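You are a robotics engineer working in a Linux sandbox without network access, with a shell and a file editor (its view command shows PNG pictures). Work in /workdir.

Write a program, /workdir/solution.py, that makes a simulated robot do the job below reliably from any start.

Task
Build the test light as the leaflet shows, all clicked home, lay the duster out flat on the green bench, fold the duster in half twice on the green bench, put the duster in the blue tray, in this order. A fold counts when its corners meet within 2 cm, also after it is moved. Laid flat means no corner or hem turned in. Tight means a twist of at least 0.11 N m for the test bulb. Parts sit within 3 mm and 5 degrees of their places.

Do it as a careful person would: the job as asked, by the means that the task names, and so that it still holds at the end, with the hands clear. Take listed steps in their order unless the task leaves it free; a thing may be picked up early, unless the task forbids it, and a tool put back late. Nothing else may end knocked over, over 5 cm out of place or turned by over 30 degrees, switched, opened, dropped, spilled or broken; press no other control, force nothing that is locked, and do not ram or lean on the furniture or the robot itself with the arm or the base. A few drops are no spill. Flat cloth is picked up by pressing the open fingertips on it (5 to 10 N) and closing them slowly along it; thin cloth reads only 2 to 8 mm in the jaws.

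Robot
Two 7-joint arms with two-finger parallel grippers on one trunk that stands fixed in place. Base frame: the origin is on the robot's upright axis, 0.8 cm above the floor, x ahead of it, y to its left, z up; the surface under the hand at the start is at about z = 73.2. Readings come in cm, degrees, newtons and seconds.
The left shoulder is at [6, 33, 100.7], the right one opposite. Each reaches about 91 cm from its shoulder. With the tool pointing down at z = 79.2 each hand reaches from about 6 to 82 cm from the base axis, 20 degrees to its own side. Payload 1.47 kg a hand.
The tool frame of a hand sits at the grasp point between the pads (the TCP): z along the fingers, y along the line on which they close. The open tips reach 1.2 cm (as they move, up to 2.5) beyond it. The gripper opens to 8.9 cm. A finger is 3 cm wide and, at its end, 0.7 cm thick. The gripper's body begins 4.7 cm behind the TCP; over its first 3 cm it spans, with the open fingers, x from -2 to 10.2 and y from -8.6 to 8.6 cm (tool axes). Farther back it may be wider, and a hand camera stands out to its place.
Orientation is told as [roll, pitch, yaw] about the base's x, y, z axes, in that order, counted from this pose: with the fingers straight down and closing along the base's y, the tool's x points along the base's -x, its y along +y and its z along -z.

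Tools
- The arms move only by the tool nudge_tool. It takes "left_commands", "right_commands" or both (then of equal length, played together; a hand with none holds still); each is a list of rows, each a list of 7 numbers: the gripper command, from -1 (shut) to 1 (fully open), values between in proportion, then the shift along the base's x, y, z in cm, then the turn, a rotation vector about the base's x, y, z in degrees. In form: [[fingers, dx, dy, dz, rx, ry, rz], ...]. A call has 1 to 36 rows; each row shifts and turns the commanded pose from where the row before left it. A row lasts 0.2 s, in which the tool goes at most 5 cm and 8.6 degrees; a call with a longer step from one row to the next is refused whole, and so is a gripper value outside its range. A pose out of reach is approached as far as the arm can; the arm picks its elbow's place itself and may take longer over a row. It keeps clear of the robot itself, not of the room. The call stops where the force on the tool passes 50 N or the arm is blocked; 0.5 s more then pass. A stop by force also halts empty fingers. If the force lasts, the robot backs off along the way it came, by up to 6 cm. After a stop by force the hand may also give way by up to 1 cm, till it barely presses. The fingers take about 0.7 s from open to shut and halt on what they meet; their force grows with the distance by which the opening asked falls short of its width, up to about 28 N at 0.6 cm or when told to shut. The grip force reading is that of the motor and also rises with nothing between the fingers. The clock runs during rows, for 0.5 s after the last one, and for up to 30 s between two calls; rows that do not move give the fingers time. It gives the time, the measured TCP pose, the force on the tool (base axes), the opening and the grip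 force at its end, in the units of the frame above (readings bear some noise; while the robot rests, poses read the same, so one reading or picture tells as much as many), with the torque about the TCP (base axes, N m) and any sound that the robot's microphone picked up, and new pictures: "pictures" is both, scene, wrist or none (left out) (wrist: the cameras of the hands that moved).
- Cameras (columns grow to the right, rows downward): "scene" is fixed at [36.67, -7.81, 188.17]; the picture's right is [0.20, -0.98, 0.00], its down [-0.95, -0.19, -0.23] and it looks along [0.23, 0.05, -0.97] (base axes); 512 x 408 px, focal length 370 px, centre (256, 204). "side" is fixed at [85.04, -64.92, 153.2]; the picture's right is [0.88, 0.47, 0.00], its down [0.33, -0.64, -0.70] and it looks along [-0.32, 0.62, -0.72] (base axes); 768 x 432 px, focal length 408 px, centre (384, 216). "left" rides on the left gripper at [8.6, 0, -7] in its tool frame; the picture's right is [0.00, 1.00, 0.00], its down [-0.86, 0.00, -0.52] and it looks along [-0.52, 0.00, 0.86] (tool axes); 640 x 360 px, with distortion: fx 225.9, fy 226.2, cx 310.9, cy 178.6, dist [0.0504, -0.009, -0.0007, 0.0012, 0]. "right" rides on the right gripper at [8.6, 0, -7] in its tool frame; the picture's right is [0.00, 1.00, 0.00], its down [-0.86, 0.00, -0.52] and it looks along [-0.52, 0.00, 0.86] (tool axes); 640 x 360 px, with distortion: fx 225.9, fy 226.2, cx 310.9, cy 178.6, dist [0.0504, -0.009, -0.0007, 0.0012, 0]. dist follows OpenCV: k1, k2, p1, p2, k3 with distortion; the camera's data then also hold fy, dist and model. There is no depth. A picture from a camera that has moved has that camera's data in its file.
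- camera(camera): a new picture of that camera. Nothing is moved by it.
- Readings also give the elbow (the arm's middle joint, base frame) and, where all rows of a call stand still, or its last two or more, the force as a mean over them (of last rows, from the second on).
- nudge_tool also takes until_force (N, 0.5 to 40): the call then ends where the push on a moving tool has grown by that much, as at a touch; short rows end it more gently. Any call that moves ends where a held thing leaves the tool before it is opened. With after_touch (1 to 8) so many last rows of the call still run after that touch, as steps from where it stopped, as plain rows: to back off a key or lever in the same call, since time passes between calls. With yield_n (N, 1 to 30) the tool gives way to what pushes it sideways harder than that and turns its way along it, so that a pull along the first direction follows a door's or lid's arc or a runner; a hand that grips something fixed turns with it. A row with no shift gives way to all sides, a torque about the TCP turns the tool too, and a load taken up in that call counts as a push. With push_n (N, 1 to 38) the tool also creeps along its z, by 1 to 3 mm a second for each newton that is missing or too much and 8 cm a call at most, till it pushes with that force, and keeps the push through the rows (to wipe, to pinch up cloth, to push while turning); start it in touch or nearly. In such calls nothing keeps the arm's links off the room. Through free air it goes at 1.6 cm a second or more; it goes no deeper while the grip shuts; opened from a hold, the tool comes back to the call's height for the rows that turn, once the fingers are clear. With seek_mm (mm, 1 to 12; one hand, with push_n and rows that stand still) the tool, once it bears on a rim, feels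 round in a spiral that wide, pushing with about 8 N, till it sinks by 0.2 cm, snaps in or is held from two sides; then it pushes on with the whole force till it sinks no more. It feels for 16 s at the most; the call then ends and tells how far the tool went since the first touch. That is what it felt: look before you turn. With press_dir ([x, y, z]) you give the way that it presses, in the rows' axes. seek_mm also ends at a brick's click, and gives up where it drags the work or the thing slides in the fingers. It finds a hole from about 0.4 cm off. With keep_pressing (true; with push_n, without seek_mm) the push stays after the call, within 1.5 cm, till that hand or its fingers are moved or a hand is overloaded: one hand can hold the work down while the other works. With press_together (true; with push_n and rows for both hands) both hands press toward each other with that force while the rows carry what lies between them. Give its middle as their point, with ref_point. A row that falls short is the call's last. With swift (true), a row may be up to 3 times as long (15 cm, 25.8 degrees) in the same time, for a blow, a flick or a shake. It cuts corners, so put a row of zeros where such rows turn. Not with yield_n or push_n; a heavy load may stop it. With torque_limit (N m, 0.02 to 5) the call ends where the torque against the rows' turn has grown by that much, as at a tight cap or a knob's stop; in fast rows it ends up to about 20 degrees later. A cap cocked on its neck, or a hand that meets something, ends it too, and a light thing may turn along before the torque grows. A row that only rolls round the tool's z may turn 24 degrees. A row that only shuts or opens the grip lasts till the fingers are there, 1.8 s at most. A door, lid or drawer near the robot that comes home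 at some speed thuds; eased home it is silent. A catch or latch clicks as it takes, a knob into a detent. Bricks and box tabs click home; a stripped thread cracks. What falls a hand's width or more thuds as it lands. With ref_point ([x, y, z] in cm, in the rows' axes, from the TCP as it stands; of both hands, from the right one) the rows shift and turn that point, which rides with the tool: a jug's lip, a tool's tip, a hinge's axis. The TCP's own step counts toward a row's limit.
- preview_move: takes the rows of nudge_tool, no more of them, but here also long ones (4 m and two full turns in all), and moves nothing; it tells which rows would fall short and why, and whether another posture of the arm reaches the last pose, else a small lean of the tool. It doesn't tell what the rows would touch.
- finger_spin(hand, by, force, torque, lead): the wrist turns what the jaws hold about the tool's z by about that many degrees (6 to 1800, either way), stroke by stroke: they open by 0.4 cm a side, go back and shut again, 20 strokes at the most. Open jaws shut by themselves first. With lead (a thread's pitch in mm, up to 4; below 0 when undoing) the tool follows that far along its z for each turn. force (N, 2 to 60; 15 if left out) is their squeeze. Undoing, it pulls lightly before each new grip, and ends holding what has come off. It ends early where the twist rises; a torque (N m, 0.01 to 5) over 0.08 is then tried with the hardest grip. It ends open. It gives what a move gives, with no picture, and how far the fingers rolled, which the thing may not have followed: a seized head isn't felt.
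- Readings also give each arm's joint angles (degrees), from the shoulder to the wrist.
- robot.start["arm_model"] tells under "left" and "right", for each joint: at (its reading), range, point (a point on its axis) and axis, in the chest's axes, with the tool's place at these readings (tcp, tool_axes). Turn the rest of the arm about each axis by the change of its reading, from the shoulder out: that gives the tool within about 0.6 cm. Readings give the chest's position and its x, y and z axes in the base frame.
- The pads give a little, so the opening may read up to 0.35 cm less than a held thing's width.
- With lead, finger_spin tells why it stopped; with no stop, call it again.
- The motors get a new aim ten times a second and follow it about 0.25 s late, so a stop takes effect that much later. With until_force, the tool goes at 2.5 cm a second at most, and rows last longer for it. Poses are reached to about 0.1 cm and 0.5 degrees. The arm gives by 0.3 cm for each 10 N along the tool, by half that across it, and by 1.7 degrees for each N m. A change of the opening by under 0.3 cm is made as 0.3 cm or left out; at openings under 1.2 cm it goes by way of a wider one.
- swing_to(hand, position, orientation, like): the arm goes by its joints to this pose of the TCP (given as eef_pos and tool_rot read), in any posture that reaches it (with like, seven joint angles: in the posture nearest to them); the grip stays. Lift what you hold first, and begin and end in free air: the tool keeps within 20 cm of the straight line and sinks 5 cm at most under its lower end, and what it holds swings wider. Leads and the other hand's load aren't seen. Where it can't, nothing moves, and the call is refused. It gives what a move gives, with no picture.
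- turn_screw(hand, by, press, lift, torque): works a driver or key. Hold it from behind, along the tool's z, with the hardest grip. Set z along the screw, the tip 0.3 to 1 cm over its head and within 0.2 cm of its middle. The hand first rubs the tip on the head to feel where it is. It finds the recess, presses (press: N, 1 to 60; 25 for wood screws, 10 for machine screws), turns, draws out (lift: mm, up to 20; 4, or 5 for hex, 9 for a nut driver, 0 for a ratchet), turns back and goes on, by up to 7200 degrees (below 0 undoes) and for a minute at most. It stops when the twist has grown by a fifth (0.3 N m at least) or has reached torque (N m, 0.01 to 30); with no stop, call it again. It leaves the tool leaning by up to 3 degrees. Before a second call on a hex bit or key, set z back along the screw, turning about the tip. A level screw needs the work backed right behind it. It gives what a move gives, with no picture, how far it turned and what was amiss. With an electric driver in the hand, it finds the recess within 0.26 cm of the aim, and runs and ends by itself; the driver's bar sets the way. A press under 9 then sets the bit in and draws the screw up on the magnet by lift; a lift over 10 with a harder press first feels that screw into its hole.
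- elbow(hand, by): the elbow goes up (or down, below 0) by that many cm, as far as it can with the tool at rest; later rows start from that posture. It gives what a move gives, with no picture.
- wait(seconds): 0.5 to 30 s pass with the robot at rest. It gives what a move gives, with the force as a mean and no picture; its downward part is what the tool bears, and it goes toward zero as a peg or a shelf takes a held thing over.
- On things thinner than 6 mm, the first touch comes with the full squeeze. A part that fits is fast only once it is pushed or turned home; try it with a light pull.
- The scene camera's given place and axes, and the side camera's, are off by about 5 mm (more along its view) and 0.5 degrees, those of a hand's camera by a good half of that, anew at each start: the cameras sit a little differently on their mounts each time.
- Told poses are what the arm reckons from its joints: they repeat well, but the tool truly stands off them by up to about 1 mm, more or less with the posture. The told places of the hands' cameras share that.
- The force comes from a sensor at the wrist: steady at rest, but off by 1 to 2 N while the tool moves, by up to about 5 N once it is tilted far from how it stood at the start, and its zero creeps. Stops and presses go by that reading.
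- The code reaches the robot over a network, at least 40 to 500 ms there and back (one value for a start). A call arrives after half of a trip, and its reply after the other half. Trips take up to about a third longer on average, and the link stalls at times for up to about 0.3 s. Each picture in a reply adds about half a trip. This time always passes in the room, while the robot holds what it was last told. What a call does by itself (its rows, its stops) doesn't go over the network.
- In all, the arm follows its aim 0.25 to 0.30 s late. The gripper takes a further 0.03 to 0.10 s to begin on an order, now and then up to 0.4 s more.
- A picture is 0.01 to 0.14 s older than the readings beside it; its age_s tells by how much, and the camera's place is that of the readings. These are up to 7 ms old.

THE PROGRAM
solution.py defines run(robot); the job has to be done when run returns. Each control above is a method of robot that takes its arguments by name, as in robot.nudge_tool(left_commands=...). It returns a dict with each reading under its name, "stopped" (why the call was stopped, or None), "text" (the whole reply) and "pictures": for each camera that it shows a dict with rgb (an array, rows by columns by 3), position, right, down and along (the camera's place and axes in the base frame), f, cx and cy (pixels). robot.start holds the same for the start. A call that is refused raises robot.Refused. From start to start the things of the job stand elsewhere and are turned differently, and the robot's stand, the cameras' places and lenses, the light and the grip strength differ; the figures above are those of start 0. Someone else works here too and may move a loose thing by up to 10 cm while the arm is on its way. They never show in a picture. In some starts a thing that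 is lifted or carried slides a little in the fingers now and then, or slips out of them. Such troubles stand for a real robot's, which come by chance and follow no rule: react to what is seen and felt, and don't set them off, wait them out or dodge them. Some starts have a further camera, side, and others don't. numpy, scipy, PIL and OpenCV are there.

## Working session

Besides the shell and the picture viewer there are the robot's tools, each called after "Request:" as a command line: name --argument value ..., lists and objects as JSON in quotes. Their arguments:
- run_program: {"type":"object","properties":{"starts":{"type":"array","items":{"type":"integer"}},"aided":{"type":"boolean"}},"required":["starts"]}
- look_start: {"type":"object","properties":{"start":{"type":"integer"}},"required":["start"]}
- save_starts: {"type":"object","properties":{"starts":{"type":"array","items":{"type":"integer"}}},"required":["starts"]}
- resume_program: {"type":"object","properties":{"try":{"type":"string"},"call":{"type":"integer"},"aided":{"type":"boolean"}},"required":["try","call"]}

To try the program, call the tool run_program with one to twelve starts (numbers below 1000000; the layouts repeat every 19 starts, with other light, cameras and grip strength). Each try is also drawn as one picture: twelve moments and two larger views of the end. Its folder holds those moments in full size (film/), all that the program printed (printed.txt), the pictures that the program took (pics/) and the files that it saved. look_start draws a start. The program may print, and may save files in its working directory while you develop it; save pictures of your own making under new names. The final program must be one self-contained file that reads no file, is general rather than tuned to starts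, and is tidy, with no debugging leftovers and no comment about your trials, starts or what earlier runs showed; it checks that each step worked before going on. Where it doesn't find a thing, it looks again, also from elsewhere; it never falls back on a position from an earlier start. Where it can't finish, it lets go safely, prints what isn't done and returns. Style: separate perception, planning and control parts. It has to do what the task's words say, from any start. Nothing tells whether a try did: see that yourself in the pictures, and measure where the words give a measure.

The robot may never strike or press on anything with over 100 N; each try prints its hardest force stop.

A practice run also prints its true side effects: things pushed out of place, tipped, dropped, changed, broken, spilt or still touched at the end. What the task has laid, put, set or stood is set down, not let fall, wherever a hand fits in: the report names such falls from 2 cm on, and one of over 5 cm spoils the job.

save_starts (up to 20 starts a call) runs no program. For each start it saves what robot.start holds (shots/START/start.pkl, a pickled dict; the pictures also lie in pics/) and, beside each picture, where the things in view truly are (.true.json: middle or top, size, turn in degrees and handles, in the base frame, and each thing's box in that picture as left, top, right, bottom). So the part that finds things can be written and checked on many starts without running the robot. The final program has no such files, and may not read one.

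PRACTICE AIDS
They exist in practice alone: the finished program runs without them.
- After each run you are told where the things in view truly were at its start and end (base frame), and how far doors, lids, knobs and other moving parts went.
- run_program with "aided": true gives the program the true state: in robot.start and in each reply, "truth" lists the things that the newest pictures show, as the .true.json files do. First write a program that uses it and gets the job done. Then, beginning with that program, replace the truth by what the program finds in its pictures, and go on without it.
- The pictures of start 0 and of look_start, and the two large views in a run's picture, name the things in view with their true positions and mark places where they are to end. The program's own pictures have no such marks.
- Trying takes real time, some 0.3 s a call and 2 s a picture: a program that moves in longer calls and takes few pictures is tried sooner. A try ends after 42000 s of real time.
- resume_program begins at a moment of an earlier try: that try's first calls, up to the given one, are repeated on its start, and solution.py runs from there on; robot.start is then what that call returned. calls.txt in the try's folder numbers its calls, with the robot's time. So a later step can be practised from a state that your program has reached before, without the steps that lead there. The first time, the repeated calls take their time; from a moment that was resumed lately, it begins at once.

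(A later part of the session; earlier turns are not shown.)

Request:
run_program --starts '[200,201,202,203,204,207,209,210,211,212,213,214]'

```text
start 200: the program ran to its end; ended at 1304 s after 614 calls; force stops 0; side effects: none; picture: runs/185_start200/film.png
truly, at the start (base frame, cm): skirt ring middle [42.9, -14.4, 74.5], turned -165.0 degrees; bulb holder middle [73.3, -5.7, 75.6], turned 55.0 degrees; test bulb middle [46.6, 0.5, 75.5], turned 160.0 degrees; switch module middle [69.5, -13.2, 74.8], turned 115.0 degrees; fuse bridge middle [62.4, 3.1, 74.3], turned 36.0 degrees; pilot neon middle [49.5, -9.0, 74.3], turned 156.0 degrees; probe terminal middle [60.5, -23.7, 74.3], turned 92.0 degrees; duster middle [54.9, 20.9, 75.3], its own corners [[49.1, 29.4, 73.7], [50.1, 19.6, 73.8], [55.7, 14.1, 76.0], [60.2, 25.5, 73.7]], 30% lying open; green bench top [65.2, -29.4, 73.6], turned -98.0 degrees; blue tray top [61.2, 45.5, 74.0], turned -98.0 degrees; solder reel middle [50.1, -39.3, 77.9], turned -98.0 degrees; folded beige shorts middle [46.5, -41.3, 76.0], turned -97.0 degrees; folded beige shorts middle [44.5, -42.5, 74.4], turned -100.0 degrees; red tape middle [42.4, -46.7, 77.8], turned -98.0 degrees; blue tray middle [61.2, 45.5, 75.0], turned -98.0 degrees
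truly, at the end (base frame, cm): skirt ring middle [56.4, -4.1, 78.5], turned -76.0 degrees; bulb holder middle [56.4, -4.1, 77.8], turned 144.0 degrees; test bulb middle [56.4, -4.1, 81.6], turned 104.0 degrees; switch module middle [55.5, -9.7, 77.0], turned -99.0 degrees; fuse bridge middle [56.7, -15.3, 76.9], turned 82.0 degrees; pilot neon middle [53.0, -12.9, 76.9], turned -70.0 degrees; probe terminal middle [52.6, -15.9, 76.9], turned -41.0 degrees; duster middle [62.2, 46.2, 74.3], its own corners [[56.1, 53.2, 74.2], [55.9, 52.7, 74.3], [55.7, 52.8, 74.4], [56.2, 53.0, 74.1]], 26% lying open; green bench top [65.2, -29.4, 73.6], turned -98.0 degrees; blue tray top [61.2, 45.5, 74.0], turned -98.0 degrees; red tape middle [42.4, -46.7, 77.8], turned -98.0 degrees; folded beige shorts middle [46.5, -41.3, 76.0], turned -97.0 degrees; solder reel middle [50.1, -39.3, 77.9], turned -98.0 degrees; folded beige shorts middle [44.5, -42.5, 74.4], turned -100.0 degrees; blue tray middle [61.2, 45.5, 75.0], turned -98.0 degrees; dish middle [67.5, -47.9, 74.7], turned -98.0 degrees

start 201: the program ran to its end; ended at 1112 s after 647 calls; force stops 0; side effects: none; picture: runs/185_start201/film.png
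truly, at the start (base frame, cm): skirt ring middle [35.9, -21.2, 75.5], turned 96.0 degrees; bulb holder middle [44.4, -2.1, 76.6], turned -153.0 degrees; test bulb middle [34.5, -3.5, 76.5], turned 70.0 degrees; switch module middle [68.8, -32.8, 75.8], turned 175.0 degrees; fuse bridge middle [61.7, -29.8, 75.3], turned 31.0 degrees; pilot neon middle [65.5, -24.1, 75.3], turned 109.0 degrees; probe terminal middle [40.8, -16.2, 75.3], turned 130.0 degrees; duster middle [57.9, 16.5, 76.1], its own corners [[50.1, 24.4, 75.5], [51.9, 14.6, 74.8], [54.8, 2.4, 77.0], [66.1, 21.0, 74.7]], 36% lying open; green bench top [59.5, -35.9, 74.6], turned -101.0 degrees; blue tray top [59.2, 39.1, 75.0], turned -101.0 degrees; solder reel middle [43.9, -45.1, 78.9], turned -101.0 degrees; folded beige shorts middle [40.2, -46.9, 77.0], turned -100.0 degrees; folded beige shorts middle [38.0, -48.0, 75.4], turned -103.0 degrees; red tape middle [35.8, -52.1, 78.8], turned -101.0 degrees; dish middle [60.8, -54.6, 75.7], turned -101.0 degrees; leaflet middle [87.2, -16.2, 87.9], turned -101.0 degrees
truly, at the end (base frame, cm): skirt ring middle [51.9, -10.2, 79.5], turned -179.0 degrees; bulb holder middle [51.9, -10.2, 78.8], turned -67.0 degrees; test bulb middle [51.9, -10.2, 82.5], turned 134.0 degrees; switch module middle [50.7, -15.8, 78.0], turned -101.0 degrees; fuse bridge middle [51.7, -21.4, 77.9], turned 79.0 degrees; pilot neon middle [48.1, -18.9, 77.9], turned -102.0 degrees; probe terminal middle [47.5, -21.8, 77.9], turned -115.0 degrees; duster middle [60.2, 38.3, 75.3], its own corners [[52.3, 33.6, 75.1], [52.1, 34.0, 75.1], [51.2, 34.9, 75.1], [52.4, 34.6, 75.6]], 27% lying open; green bench top [59.5, -35.9, 74.6], turned -101.0 degrees; blue tray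 top [59.2, 39.1, 75.0], turned -101.0 degrees; red tape middle [35.8, -52.1, 78.8], turned -101.0 degrees; solder reel middle [43.9, -45.1, 78.9], turned -101.0 degrees; folded beige shorts middle [40.2, -46.9, 77.0], turned -100.0 degrees; blue tray middle [59.2, 39.1, 76.0], turned -101.0 degrees; folded beige shorts middle [38.0, -48.0, 75.4], turned -103.0 degrees; dish middle [60.8, -54.6, 75.7], turned -101.0 degrees

start 202: the program ran to its end; ended at 1381 s after 751 calls; force stops 0; side effects: none; picture: runs/185_start202/film.png
truly, at the start (base frame, cm): skirt ring middle [38.7, -24.3, 75.3], turned -28.0 degrees; bulb holder middle [60.7, -13.9, 76.4], turned -117.0 degrees; test bulb middle [69.2, -13.1, 76.3], turned 78.0 degrees; switch module middle [48.0, -17.3, 75.6], turned -175.0 degrees; fuse bridge middle [55.5, 4.9, 75.1], turned 29.0 degrees; pilot neon middle [69.2, -2.9, 75.1], turned -84.0 degrees; probe terminal middle [38.8, -2.8, 75.1], turned 172.0 degrees; duster middle [53.1, 16.5, 76.1], its own corners [[43.3, 20.3, 74.5], [48.2, 11.2, 74.5], [52.7, 5.4, 74.5], [59.4, 22.8, 74.6]], 35% lying open; green bench top [69.0, -25.7, 74.4], turned -79.0 degrees; blue tray top [40.4, 43.6, 74.8], turned -79.0 degrees; blue tray middle [40.4, 43.6, 75.8], turned -79.0 degrees; solder reel middle [58.0, -40.0, 78.7], turned -79.0 degrees; folded beige shorts middle [55.2, -43.2, 76.8], turned -78.0 degrees; folded beige shorts middle [53.7, -45.0, 75.2], turned -81.0 degrees; red tape middle [53.2, -49.6, 78.6], turned -79.0 degrees
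truly, at the end (base frame, cm): skirt ring middle [52.2, -4.8, 79.3], turned 60.0 degrees; bulb holder middle [52.2, -4.8, 78.6], turned -29.0 degrees; test bulb middle [52.2, -4.8, 82.4], turned 106.0 degrees; switch module middle [53.3, -10.4, 77.8], turned -79.0 degrees; fuse bridge middle [56.2, -15.2, 77.7], turned 100.0 degrees; pilot neon middle [52.0, -14.2, 77.7], turned 1.0 degrees; probe terminal middle [52.5, -17.1, 77.7], turned -46.0 degrees; duster middle [39.9, 42.9, 75.1], its own corners [[48.1, 38.6, 75.0], [48.0, 38.6, 74.9], [48.2, 38.9, 74.9], [47.6, 38.5, 75.2]], 26% lying open; green bench top [69.0, -25.7, 74.4], turned -79.0 degrees; blue tray top [40.4, 43.6, 74.8], turned -79.0 degrees; red tape middle [53.2, -49.6, 78.6], turned -79.0 degrees; blue tray middle [40.4, 43.6, 75.8], turned -79.0 degrees; folded beige shorts middle [55.2, -43.2, 76.8], turned -78.0 degrees; solder reel middle [58.0, -40.0, 78.7], turned -79.0 degrees; folded beige shorts middle [53.7, -45.0, 75.2], turned -81.0 degrees; dish middle [77.3, -42.4, 75.5], turned -79.0 degrees

start 203: the program ran to its end; ended at 1084 s after 624 calls; force stops 0; side effects: none; picture: runs/185_start203/film.png
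truly, at the start (base frame, cm): skirt ring middle [44.8, 17.8, 74.5], turned 63.0 degrees; bulb holder middle [45.7, -5.9, 75.6], turned -135.0 degrees; test bulb middle [68.5, -9.5, 75.6], turned -145.0 degrees; switch module middle [42.1, 3.1, 74.8], turned -56.0 degrees; fuse bridge middle [74.6, 16.6, 74.3], turned 82.0 degrees; pilot neon middle [62.9, 12.9, 74.3], turned -58.0 degrees; probe terminal middle [51.3, -3.5, 74.3], turned 153.0 degrees; duster middle [53.4, 31.2, 75.9], its own corners [[45.1, 31.8, 73.7], [50.7, 27.1, 73.8], [53.4, 28.1, 77.9], [58.7, 40.9, 73.7]], 26% lying open; green bench top [71.8, -16.1, 73.6], turned -85.0 degrees; blue tray top [51.1, 56.0, 74.0], turned -85.0 degrees; solder reel middle [59.3, -29.1, 78.0], turned -85.0 degrees; folded beige shorts middle [56.2, -31.9, 76.1], turned -84.0 degrees
truly, at the end (base frame, cm): skirt ring middle [57.5, 6.5, 78.6], turned 153.0 degrees; bulb holder middle [57.5, 6.6, 77.9], turned -45.0 degrees; test bulb middle [57.5, 6.6, 81.6], turned 70.0 degrees; switch module middle [57.9, 0.9, 77.0], turned -85.0 degrees; fuse bridge middle [60.3, -4.2, 77.0], turned 94.0 degrees; pilot neon middle [56.2, -2.8, 76.9], turned 108.0 degrees; probe terminal middle [56.4, -5.8, 77.0], turned -42.0 degrees; duster middle [51.9, 56.9, 74.5], its own corners [[44.2, 61.6, 74.1], [44.1, 62.5, 75.1], [44.8, 62.4, 74.7], [45.4, 61.7, 74.1]], 26% lying open; green bench top [71.8, -16.1, 73.6], turned -85.0 degrees; blue tray top [51.1, 56.0, 74.0], turned -85.0 degrees; red tape middle [53.5, -38.1, 77.8], turned -85.0 degrees; folded beige shorts middle [56.2, -31.9, 76.1], turned -84.0 degrees; solder reel middle [59.3, -29.1, 78.0], turned -85.0 degrees; folded beige shorts middle [54.5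, -33.5, 74.4], turned -87.0 degrees; blue tray middle [51.1, 56.0, 75.0], turned -85.0 degrees; dish middle [78.2, -33.6, 74.7], turned -85.0 degrees

start 204: the program ran to its end; ended at 1174 s after 694 calls; force stops 0; side effects: none; picture: runs/185_start204/film.png
truly, at the start (base frame, cm): skirt ring middle [37.0, -24.7, 75.0], turned 80.0 degrees; bulb holder middle [64.5, -8.6, 76.1], turned -143.0 degrees; test bulb middle [70.1, -20.8, 76.0], turned 147.0 degrees; switch module middle [44.7, -21.5, 75.3], turned -136.0 degrees; fuse bridge middle [71.9, -13.7, 74.8], turned -174.0 degrees; pilot neon middle [58.8, -35.2, 74.8], turned -47.0 degrees; probe terminal middle [67.3, -30.9, 74.8], turned -88.0 degrees; duster middle [55.6, 7.5, 75.7], its own corners [[47.0, 13.5, 74.2], [50.4, 4.1, 74.2], [54.2, -4.2, 75.4], [63.9, 14.2, 74.2]], 32% lying open; green bench top [65.5, -41.6, 74.1], turned -94.0 degrees; blue tray top [55.8, 32.8, 74.5], turned -94.0 degrees; solder reel middle [51.2, -52.6, 78.4], turned -94.0 degrees; folded beige shorts middle [47.7, -55.0, 76.5], turned -93.0 degrees; folded beige shorts middle [45.8, -56.3, 74.9], turned -95.0 degrees; red tape middle [44.1, -60.6, 78.3], turned -94.0 degrees
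truly, at the end (base frame, cm): skirt ring middle [54.7, -17.2, 79.0], turned 169.0 degrees; bulb holder middle [54.7, -17.1, 78.3], turned -54.0 degrees; test bulb middle [54.7, -17.1, 82.0], turned 102.0 degrees; switch module middle [54.3, -22.8, 77.5], turned -94.0 degrees; fuse bridge middle [55.9, -28.2, 77.4], turned 85.0 degrees; pilot neon middle [52.1, -26.1, 77.4], turned -88.0 degrees; probe terminal middle [51.8, -29.1, 77.4], turned -118.0 degrees; duster middle [55.1, 32.2, 74.8], its own corners [[62.4, 26.3, 74.8], [61.8, 26.2, 74.7], [62.1, 26.1, 74.6], [62.1, 26.4, 74.9]], 26% lying open; green bench top [65.5, -41.6, 74.1], turned -94.0 degrees; blue tray top [55.8, 32.8, 74.5], turned -94.0 degrees; red tape middle [44.1, -60.6, 78.3], turned -94.0 degrees; folded beige shorts middle [47.7, -55.0, 76.5], turned -93.0 degrees; solder reel middle [51.2, -52.6, 78.4], turned -94.0 degrees; folded beige shorts middle [45.8, -56.3, 74.9], turned -95.0 degrees; blue tray middle [55.8, 32.8, 75.5], turned -94.0 degrees; dish middle [69.2, -59.9, 75.2], turned -94.0 degrees

start 207: the program ran to its end; ended at 988 s after 599 calls; force stops 0; side effects: none; picture: runs/185_start207/film.png
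truly, at the start (base frame, cm): skirt ring middle [47.5, -20.7, 74.9], turned -105.0 degrees; bulb holder middle [44.0, -10.1, 76.0], turned 86.0 degrees; test bulb middle [66.4, -5.6, 77.9], turned -78.0 degrees; switch module middle [49.1, -14.3, 75.2], turned -2.0 degrees; fuse bridge middle [70.8, 1.2, 74.7], turned 74.0 degrees; pilot neon middle [49.3, -0.8, 74.7], turned -160.0 degrees; probe terminal middle [47.4, -4.8, 74.7], turned -27.0 degrees; duster middle [58.9, 19.4, 75.6], its own corners [[50.6, 23.6, 74.1], [56.0, 15.1, 74.2], [63.3, 19.4, 76.8], [64.8, 29.7, 74.2]], 29% lying open; green bench top [72.4, -30.2, 74.0], turned -90.0 degrees; blue tray top [57.7, 43.3, 74.4], turned -90.0 degrees; solder reel middle [58.9, -42.2, 78.3], turned -90.0 degrees; folded beige shorts middle [55.6, -44.7, 76.4], turned -89.0 degrees; folded beige shorts middle [53.8, -46.2, 74.8], turned -92.0 degrees; red tape middle [52.4, -50.7, 78.2], turned -90.0 degrees
truly, at the end (base frame, cm): skirt ring middle [60.0, -6.5, 78.9], turned -18.0 degrees; bulb holder middle [60.0, -6.5, 78.2], turned 173.0 degrees; test bulb middle [60.0, -6.5, 82.0], turned 14.0 degrees; switch module middle [60.0, -12.2, 77.4], turned -90.0 degrees; fuse bridge middle [62.0, -17.5, 77.3], turned -90.0 degrees; pilot neon middle [58.0, -15.7, 77.3], turned -111.0 degrees; probe terminal middle [58.0, -18.7, 77.3], turned -86.0 degrees; duster middle [58.7, 42.8, 74.7], its own corners [[51.1, 37.2, 74.7], [51.7, 37.2, 74.6], [51.6, 36.7, 74.5], [51.5, 38.0, 74.8]], 26% lying open; green bench top [72.4, -30.2, 74.0], turned -90.0 degrees; blue tray top [57.7, 43.3, 74.4], turned -90.0 degrees; red tape middle [52.4, -50.7, 78.2], turned -90.0 degrees; blue tray middle [57.7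, 43.3, 75.4], turned -90.0 degrees; folded beige shorts middle [55.6, -44.7, 76.4], turned -89.0 degrees; folded beige shorts middle [53.8, -46.2, 74.8], turned -92.0 degrees; solder reel middle [58.9, -42.2, 78.3], turned -90.0 degrees

start 209: the program ran to its end; ended at 1230 s after 644 calls; force stops 0; side effects: none; picture: runs/185_start209/film.png
truly, at the start (base frame, cm): skirt ring middle [49.9, 7.2, 75.3], turned -20.0 degrees; bulb holder middle [47.7, -13.7, 76.4], turned -111.0 degrees; test bulb middle [46.7, -5.9, 76.4], turned -150.0 degrees; switch module middle [41.1, -17.2, 75.6], turned -87.0 degrees; fuse bridge middle [73.8, -14.7, 75.1], turned 166.0 degrees; pilot neon middle [56.5, 2.7, 75.1], turned -66.0 degrees; probe terminal middle [74.8, -7.2, 75.1], turned -104.0 degrees; duster middle [63.7, 20.2, 76.3], its own corners [[54.6, 23.7, 74.5], [59.8, 17.1, 74.6], [67.5, 6.4, 75.7], [69.7, 28.3, 74.5]], 32% lying open; green bench top [69.8, -27.5, 74.4], turned -94.0 degrees; blue tray top [60.3, 47.0, 74.8], turned -94.0 degrees; blue tray middle [60.3, 47.0, 75.8], turned -94.0 degrees; solder reel middle [55.4, -38.4, 78.8], turned -94.0 degrees; folded beige shorts middle [52.0, -40.7, 76.9], turned -93.0 degrees
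truly, at the end (base frame, cm): skirt ring middle [59.1, -2.8, 79.4], turned 68.0 degrees; bulb holder middle [59.1, -2.9, 78.7], turned -23.0 degrees; test bulb middle [59.1, -2.9, 82.4], turned 90.0 degrees; switch module middle [58.7, -8.6, 77.8], turned -94.0 degrees; fuse bridge middle [60.3, -14.0, 77.8], turned 86.0 degrees; pilot neon middle [56.4, -11.9, 77.7], turned -90.0 degrees; probe terminal middle [56.2, -14.9, 77.8], turned 155.0 degrees; duster middle [61.2, 47.7, 75.1], its own corners [[54.7, 54.2, 75.0], [54.8, 54.1, 75.1], [54.4, 53.9, 75.2], [55.1, 54.2, 74.9]], 26% lying open; green bench top [69.8, -27.5, 74.4], turned -94.0 degrees; blue tray top [60.3, 47.0, 74.8], turned -94.0 degrees; red tape middle [48.3, -46.4, 78.6], turned -94.0 degrees; folded beige shorts middle [52.0, -40.7, 76.9], turned -93.0 degrees; solder reel middle [55.4, -38.4, 78.8], turned -94.0 degrees; folded beige shorts middle [50.0, -42.1, 75.2], turned -96.0 degrees; blue tray middle [60.3, 47.0, 75.8], turned -94.0 degrees; dish middle [73.4, -45.8, 75.5], turned -94.0 degrees
The probe terminal: stopped (right hand): the held thing left the tool; the commanded pose is now the measured one; looking again.

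start 210: the program ran to its end; ended at 1372 s after 799 calls; force stops 0; side effects: none; picture: runs/185_start210/film.png
truly, at the start (base frame, cm): skirt ring middle [48.5, 15.6, 75.6], turned 155.0 degrees; bulb holder middle [55.8, -3.5, 76.7], turned 42.0 degrees; test bulb middle [80.1, 10.7, 76.5], turned -124.0 degrees; switch module middle [53.6, 4.4, 75.8], turned -50.0 degrees; fuse bridge middle [79.0, -8.8, 75.4], turned -92.0 degrees; pilot neon middle [67.8, 20.5, 75.4], turned 148.0 degrees; probe terminal middle [86.4, -6.2, 75.4], turned -98.0 degrees; duster middle [57.4, 40.2, 76.3], its own corners [[49.4, 44.3, 74.7], [53.4, 37.1, 74.8], [60.0, 35.4, 78.2], [65.6, 47.8, 74.9]], 31% lying open; green bench top [77.6, -9.8, 74.7], turned -86.0 degrees; blue tray top [57.6, 62.5, 75.1], turned -86.0 degrees; solder reel middle [65.0, -22.7, 79.0], turned -86.0 degrees; folded beige shorts middle [61.9, -25.5, 77.1], turned -85.0 degrees; red tape middle [59.1, -31.6, 78.8], turned -86.0 degrees; folded beige shorts middle [60.2, -27.1, 75.4], turned -87.0 degrees
truly, at the end (base frame, cm): skirt ring middle [63.5, 13.0, 79.6], turned -116.0 degrees; bulb holder middle [63.5, 13.0, 78.9], turned 131.0 degrees; test bulb middle [63.5, 13.0, 82.6], turned 112.0 degrees; switch module middle [63.9, 7.3, 78.0], turned -86.0 degrees; fuse bridge middle [66.3, 2.1, 78.0], turned -86.0 degrees; pilot neon middle [62.2, 3.7, 77.9], turned 77.0 degrees; probe terminal middle [62.4, 0.7, 78.0], turned -55.0 degrees; duster middle [58.5, 63.6, 75.3], its own corners [[51.0, 69.0, 75.1], [50.7, 68.8, 75.2], [50.8, 68.9, 75.3], [51.8, 68.8, 75.6]], 26% lying open; green bench top [77.6, -9.8, 74.7], turned -86.0 degrees; blue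 tray top [57.6, 62.5, 75.1], turned -86.0 degrees; red tape middle [59.1, -31.6, 78.8], turned -86.0 degrees; folded beige shorts middle [61.9, -25.5, 77.1], turned -85.0 degrees; solder reel middle [65.0, -22.7, 79.0], turned -86.0 degrees; folded beige shorts middle [60.2, -27.1, 75.4], turned -87.0 degrees; blue tray middle [57.6, 62.5, 76.1], turned -86.0 degrees; dish middle [83.9, -27.4, 75.8], turned -86.0 degrees
The test bulb: it has moved; looking again.

start 211: the program ran to its end; ended at 1326 s after 689 calls; force stops 0; side effects: none; picture: runs/185_start211/film.png
truly, at the start (base frame, cm): skirt ring middle [35.4, -9.8, 74.7], turned -144.0 degrees; bulb holder middle [39.5, 15.2, 75.8], turned -82.0 degrees; test bulb middle [35.4, 6.1, 75.7], turned 133.0 degrees; switch module middle [51.9, 8.6, 74.9], turned 60.0 degrees; fuse bridge middle [45.9, 11.0, 74.5], turned 31.0 degrees; pilot neon middle [69.4, -6.5, 74.5], turned -53.0 degrees; probe terminal middle [60.6, 12.5, 74.5], turned 27.0 degrees; duster middle [56.8, 24.1, 75.5], its own corners [[51.5, 32.8, 73.9], [51.4, 22.5, 73.8], [57.3, 19.0, 77.3], [66.0, 29.5, 73.8]], 30% lying open; green bench top [62.1, -21.7, 73.8], turned -93.0 degrees; blue tray top [50.8, 52.5, 74.2], turned -93.0 degrees; solder reel middle [48.0, -33.0, 78.1], turned -93.0 degrees; folded beige shorts middle [44.7, -35.4, 76.2], turned -92.0 degrees; folded beige shorts middle [42.7, -36.8, 74.5], turned -94.0 degrees; red tape middle [41.1, -41.1, 77.9], turned -93.0 degrees; blue tray middle [50.8, 52.5, 75.2], turned -93.0 degrees
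truly, at the end (base frame, cm): skirt ring middle [50.8, 2.7, 78.7], turned -54.0 degrees; bulb holder middle [50.9, 2.6, 78.0], turned 8.0 degrees; test bulb middle [50.9, 2.6, 81.7], turned -144.0 degrees; switch module middle [50.5, -3.1, 77.1], turned -93.0 degrees; fuse bridge middle [52.3, -8.4, 77.1], turned 87.0 degrees; pilot neon middle [48.4, -6.4, 77.0], turned -106.0 degrees; probe terminal middle [48.2, -9.4, 77.1], turned -106.0 degrees; duster middle [51.6, 53.1, 74.4], its own corners [[44.7, 59.2, 74.5], [44.6, 58.5, 74.7], [44.7, 59.6, 74.2], [44.8, 59.3, 74.4]], 26% lying open; green bench top [62.1, -21.7, 73.8], turned -93.0 degrees; blue tray top [50.8, 52.5, 74.2], turned -93.0 degrees; red tape middle [41.1, -41.1, 77.9], turned -93.0 degrees; solder reel middle [48.0, -33.0, 78.1], turned -93.0 degrees; folded beige shorts middle [44.7, -35.4, 76.2], turned -92.0 degrees; folded beige shorts middle [42.7, -36.8, 74.5], turned -94.0 degrees; blue tray middle [50.8, 52.5, 75.2], turned -93.0 degrees; dish middle [66.2, -39.9, 74.9], turned -93.0 degrees

start 212: the program ran to its end; ended at 1260 s after 643 calls; force stops 0; side effects: none; picture: runs/185_start212/film.png
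truly, at the start (base frame, cm): skirt ring middle [58.5, -18.9, 75.0], turned 69.0 degrees; bulb holder middle [63.5, 11.7, 76.1], turned -37.0 degrees; test bulb middle [75.1, 2.7, 76.0], turned 40.0 degrees; switch module middle [65.4, -0.3, 75.2], turned 173.0 degrees; fuse bridge middle [55.7, -10.9, 74.8], turned -163.0 degrees; pilot neon middle [52.4, -5.1, 74.8], turned -121.0 degrees; probe terminal middle [82.8, -27.8, 74.8], turned 73.0 degrees; duster middle [67.5, 21.6, 76.0], its own corners [[64.5, 31.3, 74.1], [61.4, 21.5, 74.2], [67.3, 20.0, 77.3], [77.1, 22.6, 74.3]], 27% lying open; green bench top [80.2, -28.3, 74.1], turned -97.0 degrees; blue tray top [74.4, 46.5, 74.5], turned -97.0 degrees; folded beige shorts middle [61.8, -40.7, 76.5], turned -96.0 degrees; solder reel middle [65.3, -38.6, 78.4], turned -97.0 degrees; folded beige shorts middle [59.7, -41.9, 74.8], turned -98.0 degrees; red tape middle [57.8, -46.2, 78.2], turned -97.0 degrees
truly, at the end (base frame, cm): skirt ring middle [70.7, -3.3, 79.0], turned 164.0 degrees; bulb holder middle [70.7, -3.3, 78.3], turned -92.0 degrees; test bulb middle [70.7, -3.3, 82.0], turned 148.0 degrees; switch module middle [70.0, -8.9, 77.4], turned -97.0 degrees; fuse bridge middle [71.3, -14.4, 77.4], turned 83.0 degrees; pilot neon middle [67.6, -12.1, 77.3], turned 67.0 degrees; probe terminal middle [67.2, -15.1, 77.4], turned 39.0 degrees; duster middle [75.6, 45.5, 74.8], its own corners [[69.5, 40.9, 74.7], [67.7, 40.7, 74.6], [67.7, 40.7, 74.5], [67.2, 42.5, 74.6]], 27% lying open; green bench top [80.2, -28.3, 74.1], turned -97.0 degrees; blue tray top [74.4, 46.5, 74.5], turned -97.0 degrees; red tape middle [57.8, -46.2, 78.2], turned -97.0 degrees; folded beige shorts middle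 [61.8, -40.7, 76.5], turned -96.0 degrees; folded beige shorts middle [59.7, -41.9, 74.8], turned -98.0 degrees; solder reel middle [65.3, -38.6, 78.4], turned -97.0 degrees; blue tray middle [74.4, 46.5, 75.5], turned -97.0 degrees
The probe terminal: stopped (right hand): the held thing left the tool; the commanded pose is now the measured one; looking again.

start 213: the program ran to its end; ended at 1154 s after 667 calls; force stops 0; side effects: none; picture: runs/185_start213/film.png
truly, at the start (base frame, cm): skirt ring middle [35.9, -24.2, 74.1], turned 78.0 degrees; bulb holder middle [42.2, 2.9, 75.2], turned -35.0 degrees; test bulb middle [66.7, 3.6, 75.2], turned 118.0 degrees; switch module middle [43.8, -22.6, 74.4], turned 171.0 degrees; fuse bridge middle [38.2, -12.1, 73.9], turned -1.0 degrees; pilot neon middle [37.5, -6.5, 73.9], turned 15.0 degrees; probe terminal middle [57.4, -13.9, 73.9], turned 80.0 degrees; duster middle [56.2, 17.5, 75.0], its own corners [[49.1, 25.4, 73.5], [50.8, 15.9, 73.4], [56.4, 13.4, 76.7], [62.1, 22.8, 73.3]], 27% lying open; green bench top [63.7, -33.4, 73.2], turned -93.0 degrees; blue tray top [51.9, 40.6, 73.6], turned -93.0 degrees; solder reel middle [49.6, -44.8, 77.6], turned -93.0 degrees; folded beige shorts middle [46.3, -47.3, 75.6], turned -91.0 degrees; blue tray middle [51.9, 40.6, 74.6], turned -93.0 degrees; folded beige shorts middle [44.3, -48.7, 74.0], turned -94.0 degrees; red tape middle [42.8, -53.0, 77.4], turned -93.0 degrees
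truly, at the end (base frame, cm): skirt ring middle [52.2, -9.2, 78.1], turned 166.0 degrees; bulb holder middle [52.2, -9.2, 77.4], turned 53.0 degrees; test bulb middle [52.2, -9.2, 81.2], turned 123.0 degrees; switch module middle [52.0, -14.9, 76.6], turned 87.0 degrees; fuse bridge middle [53.7, -20.3, 76.5], turned 87.0 degrees; pilot neon middle [49.8, -18.3, 76.5], turned 101.0 degrees; probe terminal middle [49.7, -21.3, 76.5], turned -81.0 degrees; duster middle [50.7, 39.9, 74.1], its own corners [[58.2, 34.0, 74.1], [58.2, 34.0, 73.7], [58.0, 35.2, 73.7], [56.9, 34.9, 73.7]], 26% lying open; green bench top [63.7, -33.4, 73.2], turned -93.0 degrees; blue tray top [51.9, 40.6, 73.6], turned -93.0 degrees; red tape middle [42.8, -53.0, 77.4], turned -93.0 degrees; blue tray middle [51.9, 40.6, 74.6], turned -93.0 degrees; folded beige shorts middle [46.3, -47.3, 75.6], turned -91.0 degrees; solder reel middle [49.6, -44.8, 77.6], turned -93.0 degrees; folded beige shorts middle [44.3, -48.7, 74.0], turned -94.0 degrees; dish middle [67.9, -51.7, 74.3], turned -93.0 degrees
The fuse bridge: it has moved; looking again.
The duster: its hem wasn't caught well; looking again.

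start 214: the program ran to its end; ended at 1093 s after 615 calls; force stops 0; side effects: none; picture: runs/185_start214/film.png
truly, at the start (base frame, cm): skirt ring middle [34.1, -12.0, 74.2], turned -160.0 degrees; bulb holder middle [29.0, -4.1, 75.3], turned -80.0 degrees; test bulb middle [33.4, 5.0, 75.2], turned -70.0 degrees; switch module middle [57.0, -8.7, 74.4], turned -85.0 degrees; fuse bridge middle [56.2, 11.4, 74.0], turned 114.0 degrees; pilot neon middle [35.3, -5.8, 74.0], turned -128.0 degrees; probe terminal middle [56.9, -20.8, 74.0], turned -84.0 degrees; duster middle [44.5, 18.4, 75.1], its own corners [[37.2, 25.3, 75.2], [37.8, 15.9, 73.3], [40.6, 6.2, 76.1], [52.0, 22.4, 73.3]], 33% lying open; green bench top [56.7, -27.3, 73.3], turned -94.0 degrees; blue tray top [46.3, 47.0, 73.7], turned -94.0 degrees; solder reel middle [42.4, -38.4, 77.6], turned -94.0 degrees; leaflet middle [73.6, -11.8, 86.6], turned -103.0 degrees; folded beige shorts middle [39.0, -40.8, 75.7], turned -92.0 degrees; folded beige shorts middle [37.1, -42.1, 74.0], turned -95.0 degrees; red tape middle [35.4, -46.5, 77.5], turned -94.0 degrees; blue tray middle [46.3, 47.0, 74.7], turned -94.0 degrees
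truly, at the end (base frame, cm): skirt ring middle [45.6, -2.9, 78.2], turned -95.0 degrees; bulb holder middle [45.6, -2.9, 77.5], turned -15.0 degrees; test bulb middle [45.6, -2.9, 81.2], turned 105.0 degrees; switch module middle [45.3, -8.5, 76.6], turned -94.0 degrees; fuse bridge middle [47.0, -14.0, 76.6], turned 87.0 degrees; pilot neon middle [43.1, -11.9, 76.5], turned -161.0 degrees; probe terminal middle [42.9, -14.9, 76.6], turned -101.0 degrees; duster middle [47.1, 46.1, 73.9], its own corners [[39.8, 40.6, 73.8], [39.6, 40.8, 73.9], [39.6, 40.8, 74.0], [39.8, 40.7, 73.7]], 26% lying open; green bench top [56.7, -27.3, 73.3], turned -94.0 degrees; blue tray top [46.3, 47.0, 73.7], turned -94.0 degrees; red tape middle [35.4, -46.5, 77.5], turned -94.0 degrees; solder reel middle [42.4, -38.4, 77.6], turned -94.0 degrees; blue tray middle [46.3, 47.0, 74.7], turned -94.0 degrees; folded beige shorts middle [39.0, -40.8, 75.7], turned -92.0 degrees; folded beige shorts middle [37.1, -42.1, 74.0], turned -95.0 degrees; dish middle [60.5, -45.6, 74.4], turned -94.0 degrees
```

```bash
cd /workdir; cat dev/ct.py; ls runs/185_start212/pics | tail -30; tail -75 runs/185_start212/calls.txt | awk '{printf "%s:%s:%s ",$1,$2,$4}'
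```

```text
# top views of the duster from a clean run's left pictures: python dev/ct.py 180:192 first last
import sys; sys.path.insert(0,'dev')
from col import *
r=sys.argv[1]; k=int(r.split(':')[1]); F=true_frame(shot_truth(k%19)); F[2,3]=float(sys.argv[2]); a,b=map(int,sys.argv[3:5]); ims=[]
for f in sorted(glob.glob('runs/%s/pics/*_left.png'%r.replace(':','_start')),key=lambda f:int(f.split('/')[-1].split('_')[0])):
    n=int(f.split('/')[-1].split('_')[0])
    if not a<=n<=b: continue
    v=pv(f).placed_in(F); c=np.array([-3,28]); im=v.sample(v.rgb,at_height(grid(c-26,c+26-.325,.325),.2))[::-1,::-1,::-1].copy()[:160,:160].copy(); cv2.putText(im,str(n),(3,155),0,.45,(255,255,255),1); ims.append(im)
while len(ims)%8: ims.append(0*ims[0])
cv2.imwrite('m.png',np.vstack([np.hstack(ims[i:i+8]) for i in range(0,len(ims),8)]))
627_right.json
627_right.png
635_left.json
635_left.png
638_left.json
638_left.png
647_left.json
647_left.png
650_left.json
650_left.png
655_left.json
655_left.png
661_left.json
661_left.png
666_left.json
666_left.png
669_left.json
669_left.png
678_left.json
678_left.png
682_left.json
682_left.png
685_left.json
685_left.png
695_left.json
695_left.png
698_left.json
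698_left.png
701_left.json
701_left.png
565:1094.5:wait 566:1094.8:camera 567:1095.3:camera 568:1102.0:nudge_tool 569:1103.3:nudge_tool 570:1105.6:swing_to 571:1107.6:swing_to 572:1109.5:nudge_tool 573:1110.8:wait 574:1111.2:camera 575:1113.1:swing_to 576:1114.4:wait 577:1114.8:camera 578:1123.2:swing_to 579:1124.7:nudge_tool 580:1126.2:nudge_tool 581:1131.2:nudge_tool 582:1132.6:nudge_tool 583:1134.6:swing_to 584:1136.2:nudge_tool 585:1137.5:wait 586:1137.9:camera 587:1142.5:swing_to 588:1143.8:wait 589:1144.2:camera 590:1145.7:nudge_tool 591:1149.2:nudge_tool 592:1152.3:nudge_tool 593:1153.7:wait 594:1154.0:camera 595:1160.4:nudge_tool 596:1163.0:swing_to 597:1165.1:nudge_tool 598:1166.4:wait 599:1166.7:camera 600:1169.3:nudge_tool 601:1171.4:swing_to 602:1172.6:nudge_tool 603:1174.0:wait 604:1174.3:camera 605:1177.3:swing_to 606:1178.7:wait 607:1179.0:camera 608:1191.0:swing_to 609:1192.6:nudge_tool 610:1194.1:nudge_tool 611:1198.9:nudge_tool 612:1200.5:nudge_tool 613:1202.6:swing_to 614:1205.2:nudge_tool 615:1206.6:wait 616:1207.0:camera 617:1208.7:nudge_tool 618:1211.9:swing_to 619:1213.2:wait 620:1213.6:camera 621:1217.6:swing_to 622:1218.9:wait 623:1219.3:camera 624:1220.8:nudge_tool 625:1225.2:nudge_tool 626:1233.4:nudge_tool 627:1235.5:nudge_tool 628:1241.1:nudge_tool 629:1246.0:swing_to 630:1247.7:nudge_tool 631:1249.1:wait 632:1249.4:camera 633:1251.6:swing_to 634:1252.9:wait 635:1253.3:camera 636:1255.2:swing_to 637:1256.5:wait 638:1256.9:camera 639:1259.7:swing_to 
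```

```bash
cd /workdir && python - <<'E'
import cv2,numpy as np
ims=[]
for n in (635,638,647,650,655,661,666,669,678,682,685,695,698,701):
    im=cv2.imread('runs/185_start212/pics/%d_left.png'%n)[:300,140:480]; im=cv2.resize(im,(272,240),interpolation=cv2.INTER_AREA); cv2.putText(im,str(n),(3,15),0,.5,(255,255,255),1); ims.append(im)
ims.append(0*ims[0])
cv2.imwrite('m.png',np.vstack([np.hstack(ims[i:i+5]) for i in range(0,15,5)]))
E
```

```text
(no output)
```

View /workdir/m.png

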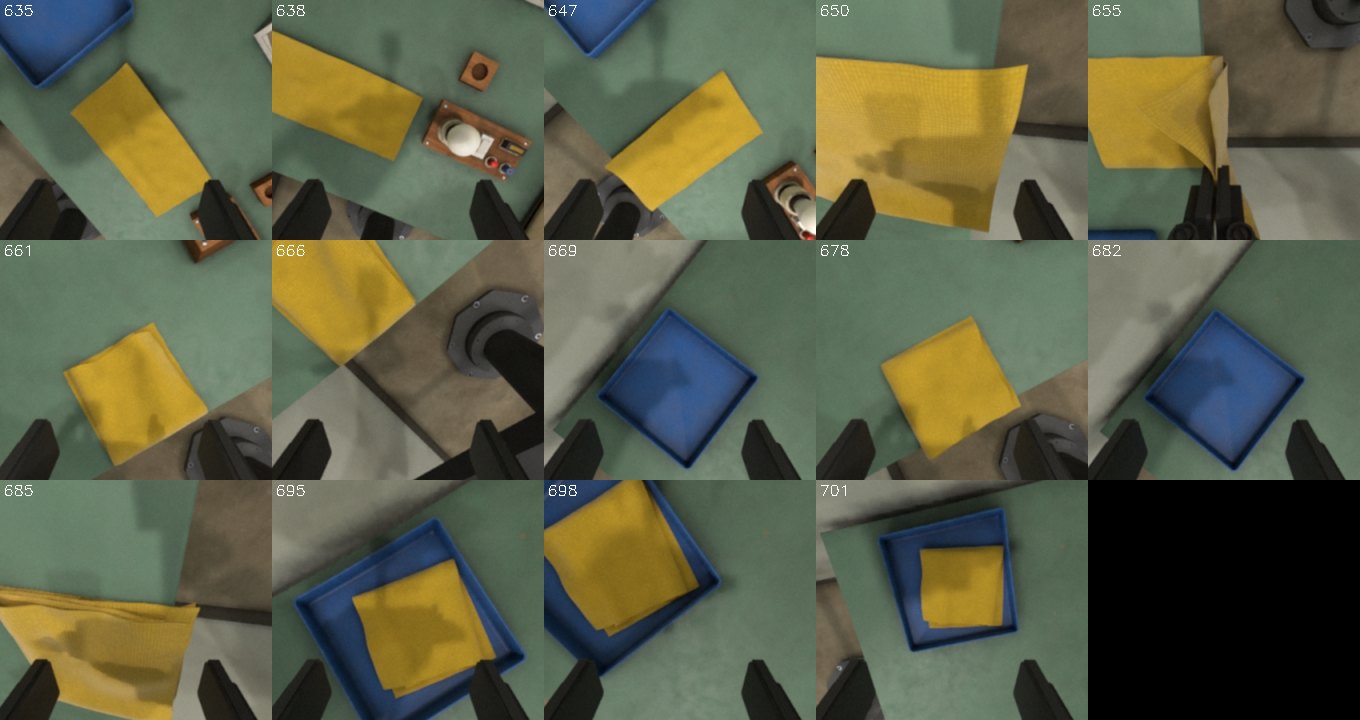

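```bash
cd /workdir && for d in runs/176_start* runs/173_start* runs/171_start*; do [ -f $d/log.txt ] && (echo -n "$(basename $d) "; grep -a "look .* f2 \|  scoop\|  plan" $d/log.txt | tail -4 | sed -E 's/^ *[0-9]+ +//; s/look [0-9]+ #[0-9]+ f2 ([0-9.]+) .*\[\[/G\1 [[/' | tr '\n' '|' | cut -c1-330; echo); done 2>/dev/null | head -40
```

```text
176_start167 G1.24 [[-6.8, -6.9, -6.7, -6.8], [-6.8, -6.5, -6.7, -6.4], [0.4, -0.0, -0.6, 0.6]] oh1.6/1.6|plan l-0:0/25:10>18 w0 c4|scoop #179 l 0.32 y17 z 3.3 3.3 3.1 2.6|G0.75 [[-4.0, -4.0, -3.8, -4.0], [-6.0, -6.0, -6.1, -5.5], [0.7, 0.5, 0.5, 0.9]]|

176_start168 plan l+-17:0/20:-12>18r r+0:0/20:10>30 w0 c24|scoop #137 l 0.0 0.16 y42 z 3.6 1.3|plan l+-17:0/20:-12>18r r+0:0/20:10>30 w0 c25|scoop #239 l 0.16 0.16 y42 z 2.9 2.8|

176_start176 G0.94 [[-7.1, -6.5, -6.9, -6.6], [-6.3, -6.9, -6.9, -6.6], [-0.2, 0.0, -0.1, -0.4]] oh1.8/1.5|plan l-0:0/25:10>18 w-0 c9|scoop #196 l 0.32 y23 z 4.0 3.7 3.4 3.0|G0.73 [[-7.1, -6.6, -7.0, -6.8], [-6.3, -6.9, -6.7, -6.7], [0.5, 0.6, 0.6, 0.4]]|

176_start177 G1.61 [[-6.8, -7.0, -6.6, -7.0], [-6.4, -6.2, -6.8, -5.5], [0.5, 0.2, -0.6, 0.4]] oh1.9/1.8|plan l-0:0/25:10>18r w-0 c6|scoop #192 l 0.32 y21 z 3.6 3.1 3.0 2.6|G1.29 [[-6.7, -6.8, -6.6, -6.8], [-6.7, -6.5, -6.9, -5.8], [1.0, 1.0, 0.5, 1.1]]|

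176_start178 G1.78 [[-6.3, -7.1, -6.6, -6.5], [-7.3, -5.8, -6.5, -6.3], [0.1, 0.1, -0.7, 0.5]] oh1.7/1.7|plan l-0:0/25:10>18r w-0 c5|scoop #208 l 0.32 y23 z 3.5 3.4 3.0 3.0|G1.56 [[-6.6, -7.3, -7.1, -6.8], [-7.1, -5.7, -6.3, -6.0], [0.5, 0.5, 0.4, 1.0]]|

176_start179 G0.92 [[-6.5, -6.7, -7.1, -6.2], [-6.7, -7.1, -6.8, -6.9], [0.6, 0.5, 0.1, 0.3]] oh1.6/1.4|plan l-0:0/25:10>18r w0 c8|scoop #222 l 0.32 y23 z 4.3 4.3 4.2 3.1|G0.51 [[-6.6, -6.8, -6.9, -6.4], [-6.3, -6.7, -6.5, -6.4], [1.1, 1.0, 0.9, 0.8]]|

176_start180 G2.03 [[-6.7, -5.8, -6.7, -6.0], [-6.6, -5.8, -7.0, -6.5], [1.2, 0.6, -0.7, 1.0]] oh1.8/1.7|plan l-10:0/25:10>18 w-0 c6|scoop #176 l 0.32 y23 z 3.8 3.6 3.5 2.4|G1.72 [[-6.7, -5.8, -6.9, -6.3], [-6.5, -5.6, -6.8, -6.2], [1.6, 1.0, 0.4, 1.5]]|

176_start181 G1.00 [[-6.8, -6.8, -6.6, -6.6], [-6.7, -6.3, -6.6, -6.5], [0.1, -0.0, -0.5, 0.5]] oh1.6/1.5|plan l-0:0/25:10>18 w-0 c4|scoop #172 l 0.33 y21 z 3.4 3.4 3.1 2.9|G0.49 [[-7.1, -7.2, -7.1, -7.0], [-6.7, -6.3, -6.6, -6.3], [0.7, 0.6, 0.5, 0.9]]|

176_start182 G1.22 [[-6.7, -6.7, -6.6, -5.8], [6.9, 6.7, 6.6, 6.3], [-0.2, -0.1, 0.2, 0.4]] oh1.6/1.4|plan l-0:0/25:10>18 w0 c5|scoop #193 l 0.32 y27 z 3.7 3.6 3.4 3.3|G1.02 [[-6.9, -6.9, -6.7, -6.4], [6.8, 6.7, 6.4, 6.1], [0.5, 0.6, 0.8, 1.0]]|

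176_start183 G1.24 [[-7.1, -6.8, -7.1, -6.0], [-6.8, -6.9, -6.7, -7.1], [-0.5, -0.3, -0.4, -0.1]] oh2.1/2.1|plan l-0:0/25:10>18r w-0 c6|scoop #197 l 0.31 y21 z 4.0 3.6 3.6 2.2|G0.95 [[-7.3, -7.1, -7.3, -6.4], [-6.8, -6.9, -6.6, -6.9], [0.5, 0.6, 0.7, 0.4]]|

176_start185 G1.53 [[-7.0, -6.7, -6.9, -5.5], [-6.1, -7.0, -6.3, -6.6], [0.1, 0.2, 0.2, 0.0]] oh1.5/1.5|plan l-0:0/25:10>18r w0 c5|scoop #187 l 0.31 y23 z 3.9 3.7 3.5 2.1|G1.29 [[-7.0, -6.8, -6.9, -5.8], [-6.4, -6.9, -6.2, -6.8], [0.5, 0.5, 0.6, 0.4]]|

176_start187 plan l+-17:0/17:-12>18r r+10:10/25:10>30 w0 c24|scoop #158 l 0.17 0.17 y42 z|

171_start116 G1.12 [[-6.8, -7.1, -6.7, -6.8], [-7.0, -6.5, -6.9, -6.4], [-0.0, -0.2, -0.8, 0.2]] oh1.8/1.6|plan l-0:0/25:10>18 w-0 c5|scoop #665 l 0.32 y9 z 3.4 3.4 3.3 3.1|G0.64 [[-6.8, -7.0, -7.0, -6.7], [-6.9, -6.6, -6.8, -6.3], [0.8, 0.6, 0.4, 0.8]]|

171_start126 G1.00 [[-7.2, -6.8, -7.2, -6.6], [6.9, 6.1, 6.7, 6.4], [-0.6, -0.4, -0.7, 0.0]] oh1.6/2.0|plan l-0:0/25:10>18 w180 c7|scoop #754 l 0.32 y19 z 3.6 3.2 3.0 2.8|G0.95 [[7.1, 6.8, 7.2, 6.7], [-6.9, -6.0, -6.4, -6.4], [0.5, 0.4, 0.4, 0.6]]|

171_start128 plan right 0>0 w3.8 o5.6 grip[0.   0.   4.43] to [0.  5.2]|plan right 0>0 w4.6 o6.4 grip[0.   0.   2.49] to [0.  5.2]|plan right 18>18 w4.5 o6.3 grip[-0.32  1.26  5.79] to [-3.2 15. ]|

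171_start147 plan right 0>0 w1.4 o3.2 grip[0.   0.   3.38] to [-2. -4.]|plan right 10>4 w1.4 o3.2 grip[-0.03  0.16  3.47] to [-2. -4.]|plan right 57>36 w1.4 o2.3 grip[-0.41  2.13  2.75] to [-6.9 16. ]|plan right 0>0 w1.4 o3.2 grip[0.   0.   3.38] to [-2. -4.]|

171_start149 G1.51 [[-6.3, -6.4, -6.8, -5.3], [-6.7, -6.7, -6.4, -6.6], [0.0, -0.5, 0.3, 0.2]] oh1.8/1.4|plan l-0:0/25:10>18 w90 c7|scoop #740 l 0.32 y3 z 3.9 2.6 2.6 2.1|G1.64 [[6.7, 6.8, 5.9, 6.3], [-6.3, -6.1, -7.0, -5.4], [0.4, 0.3, 0.9, 0.6]]|

171_start152 G1.08 [[-6.8, -6.7, -6.5, -6.6], [-6.6, -6.2, -6.8, -6.4], [0.3, -0.1, -0.6, 0.4]] oh1.6/1.5|plan l-0:0/25:10>18 w-0 c4|scoop #598 l 0.32 y23 z 3.3 3.2 2.8 2.7|G0.69 [[-6.8, -6.8, -7.0, -6.6], [-6.7, -6.3, -6.7, -6.3], [0.9, 0.6, 0.5, 0.9]]|

171_start154 G1.29 [[-6.7, -6.8, -7.1, -6.2], [7.1, 6.2, 6.3, 7.2], [-0.4, -0.1, -0.1, -0.3]] oh1.6/1.4|plan l-0:0/25:10>18 w0 c5|scoop #754 l 0.32 y9 z 4.1 3.7 3.4 2.8|G1.16 [[-6.7, -6.9, -7.0, -6.5], [7.0, 5.9, 6.0, 7.0], [0.3, 0.4, 0.5, 0.2]]|

171_start157 G0.90 [[-6.5, -6.3, -6.9, -6.7], [6.3, 6.5, 6.9, 6.1], [0.1, -0.0, -0.2, 0.2]] oh1.9/1.7|plan l-0:0/25:10>18 w-0 c6|scoop #652 l 0.33 y15 z 4.0 3.7 3.4 3.3|G0.70 [[-6.8, -6.7, -6.9, -6.8], [6.3, 6.6, 6.7, 6.1], [0.6, 0.5, 0.4, 0.7]]|
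```

Request:
save_starts --starts '[212]'

```text
shots/212: start.pkl, pics/000_scene.true.json, pics/000_right.true.json, pics/000_left.true.json, pics/000_side.true.json
```

```bash
cd /workdir && cat dev/fold0.py; ls runs/185_start212/; cat runs/185_start212/pics/685_left.json
```

```text
import sys; sys.path.insert(0,'dev'); from fake import *
def rect(c,a,b,yaw):
    P=grid(c-25,c+25,.125); return Outline(P,np.all(np.abs((P-c)@turn(UP*yaw)[:2,:2])<[a/2,b/2],-1),np.ones(P.shape[:2],bool))
def setup(k):
    R=Fake(k); C=Workcell(Link(R)); F=true_frame(shot_truth(k))
    for h in C.hands: h.frame=F; h.is_calibrated=True; h.view=lambda:None
    S=C.scene=Scene.__new__(Scene); S.low=np.array([-22.5,-60.]); S.high=np.array([47,68.]); S.poses={p:TIGHT_BULB if p is BULB else p.seat for p in KIT}; S.tray=pose_of([-3,55,0])
    S.clutter=skin([slab(4.4,4.4,0,4)+[12.3,5.3,0],np.r_[box((24,-20,0),(34,26,7)),box((31,-20,7),(34,26,27))]],.9)
    return C,S
SQ4=np.array([[(-1,1),(-1,-1)],[(1,1),(1,-1)]])
if __name__=='__main__':
  for k in map(int,sys.argv[1:]):
    C,S=setup(k); sp=S.space(); out=[]; m=np.array([-6,27.])
    for plan,size,angs in ((plan_second_fold,27.2,(90,-90)),(plan_stow,13.6,(90,180))):
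        t=time.time(); p=scooping_place(S,C.hands,plan,size); o=['y%.0f %.0fs'%(p[1],time.time()-t)]
        for dy,yaw in ((0,0),(.7,3),(-.7,-3)):
            c=plan(S,C.hands,p+(0,dy)+np.outer((-size/2,size/2),heading(yaw))); o.append('---' if not c else '%s%+d%s/%d:%.1f'%(c.hand.side[0],np.sign(azimuth_and_lean(c.poses[0])[0]),'' if dy else c.hem.round().astype(int),180.5-tilt_of(c.poses[-2]),c.cost))
        for a in (angs,np.negative(angs)):
            try: o.append('%d'%plan_turn(sp,C.left,m,[(p[0]+4,27),p+(3,0),p],a)[1])
            except Mishap: o.append('NOTURN')
        m=p+(6.8,0); out.append(' '.join(o))
    print('%2d'%k,' | '.join(out),flush=True)
calls.txt
film
film.png
pics
printed.txt
solution.py
{"position": [50.51, 7.16, 83.06], "right": [-0.9782, 0.1089, -0.1772], "down": [-0.033, 0.7599, 0.6491], "along": [0.2054, 0.6408, -0.7397], "f": 225.9, "cx": 310.9, "cy": 178.6, "fy": 226.2, "dist": [0.0504, -0.009, -0.0007, 0.0012, 0], "model": "radial", "age_s": 0.018}
```

```bash
cd /workdir && cat > dev/stw.py <<'E'
import sys; sys.path.insert(0,'dev'); from fold1 import *
for k in map(int,sys.argv[1:]):
    C,S=setup(k); P=FoldPlanner(S,C.hands); o=[]
    for aside in (-3,3):
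        plan=lambda e:P.stow(e,aside); size=13.6
        p=P.scooping_place(plan,size); c=plan(p+np.outer((-size/2,size/2),BACK)); o.append('y%.0f %s up%d'%(p[1],ds(c),c.way_up if c else 0))
    print(k,C.left.shoulder.round(),' | '.join(o),flush=True)
E
python dev/stw.py 212; python - <<'E'
import sys; sys.path.insert(0,'dev'); from fold1 import *
F=true_frame(shot_truth(212)); print(apply(inverse(F),np.array([[50.51,7.16,83.06],[69.5, 40.9, 74.7], [67.7, 40.7, 74.6], [67.7, 40.7, 74.5], [67.2, 42.5, 74.6],[75.6,45.5,74.8]])).round(1))
E
```

```text
212 [-69.  33.  27.] y26 l-10,0/25,10>18 -9,55 w0 c6 up1 | y20 l-10,0/25,10>18 -9,55 w0 c6 up1
[[-21.3  13.1   9. ]
 [ -6.6  48.9   0.6]
 [ -8.3  48.5   0.5]
 [ -8.3  48.5   0.4]
 [ -9.   50.2   0.5]
 [ -1.1  54.2   0.7]]
```

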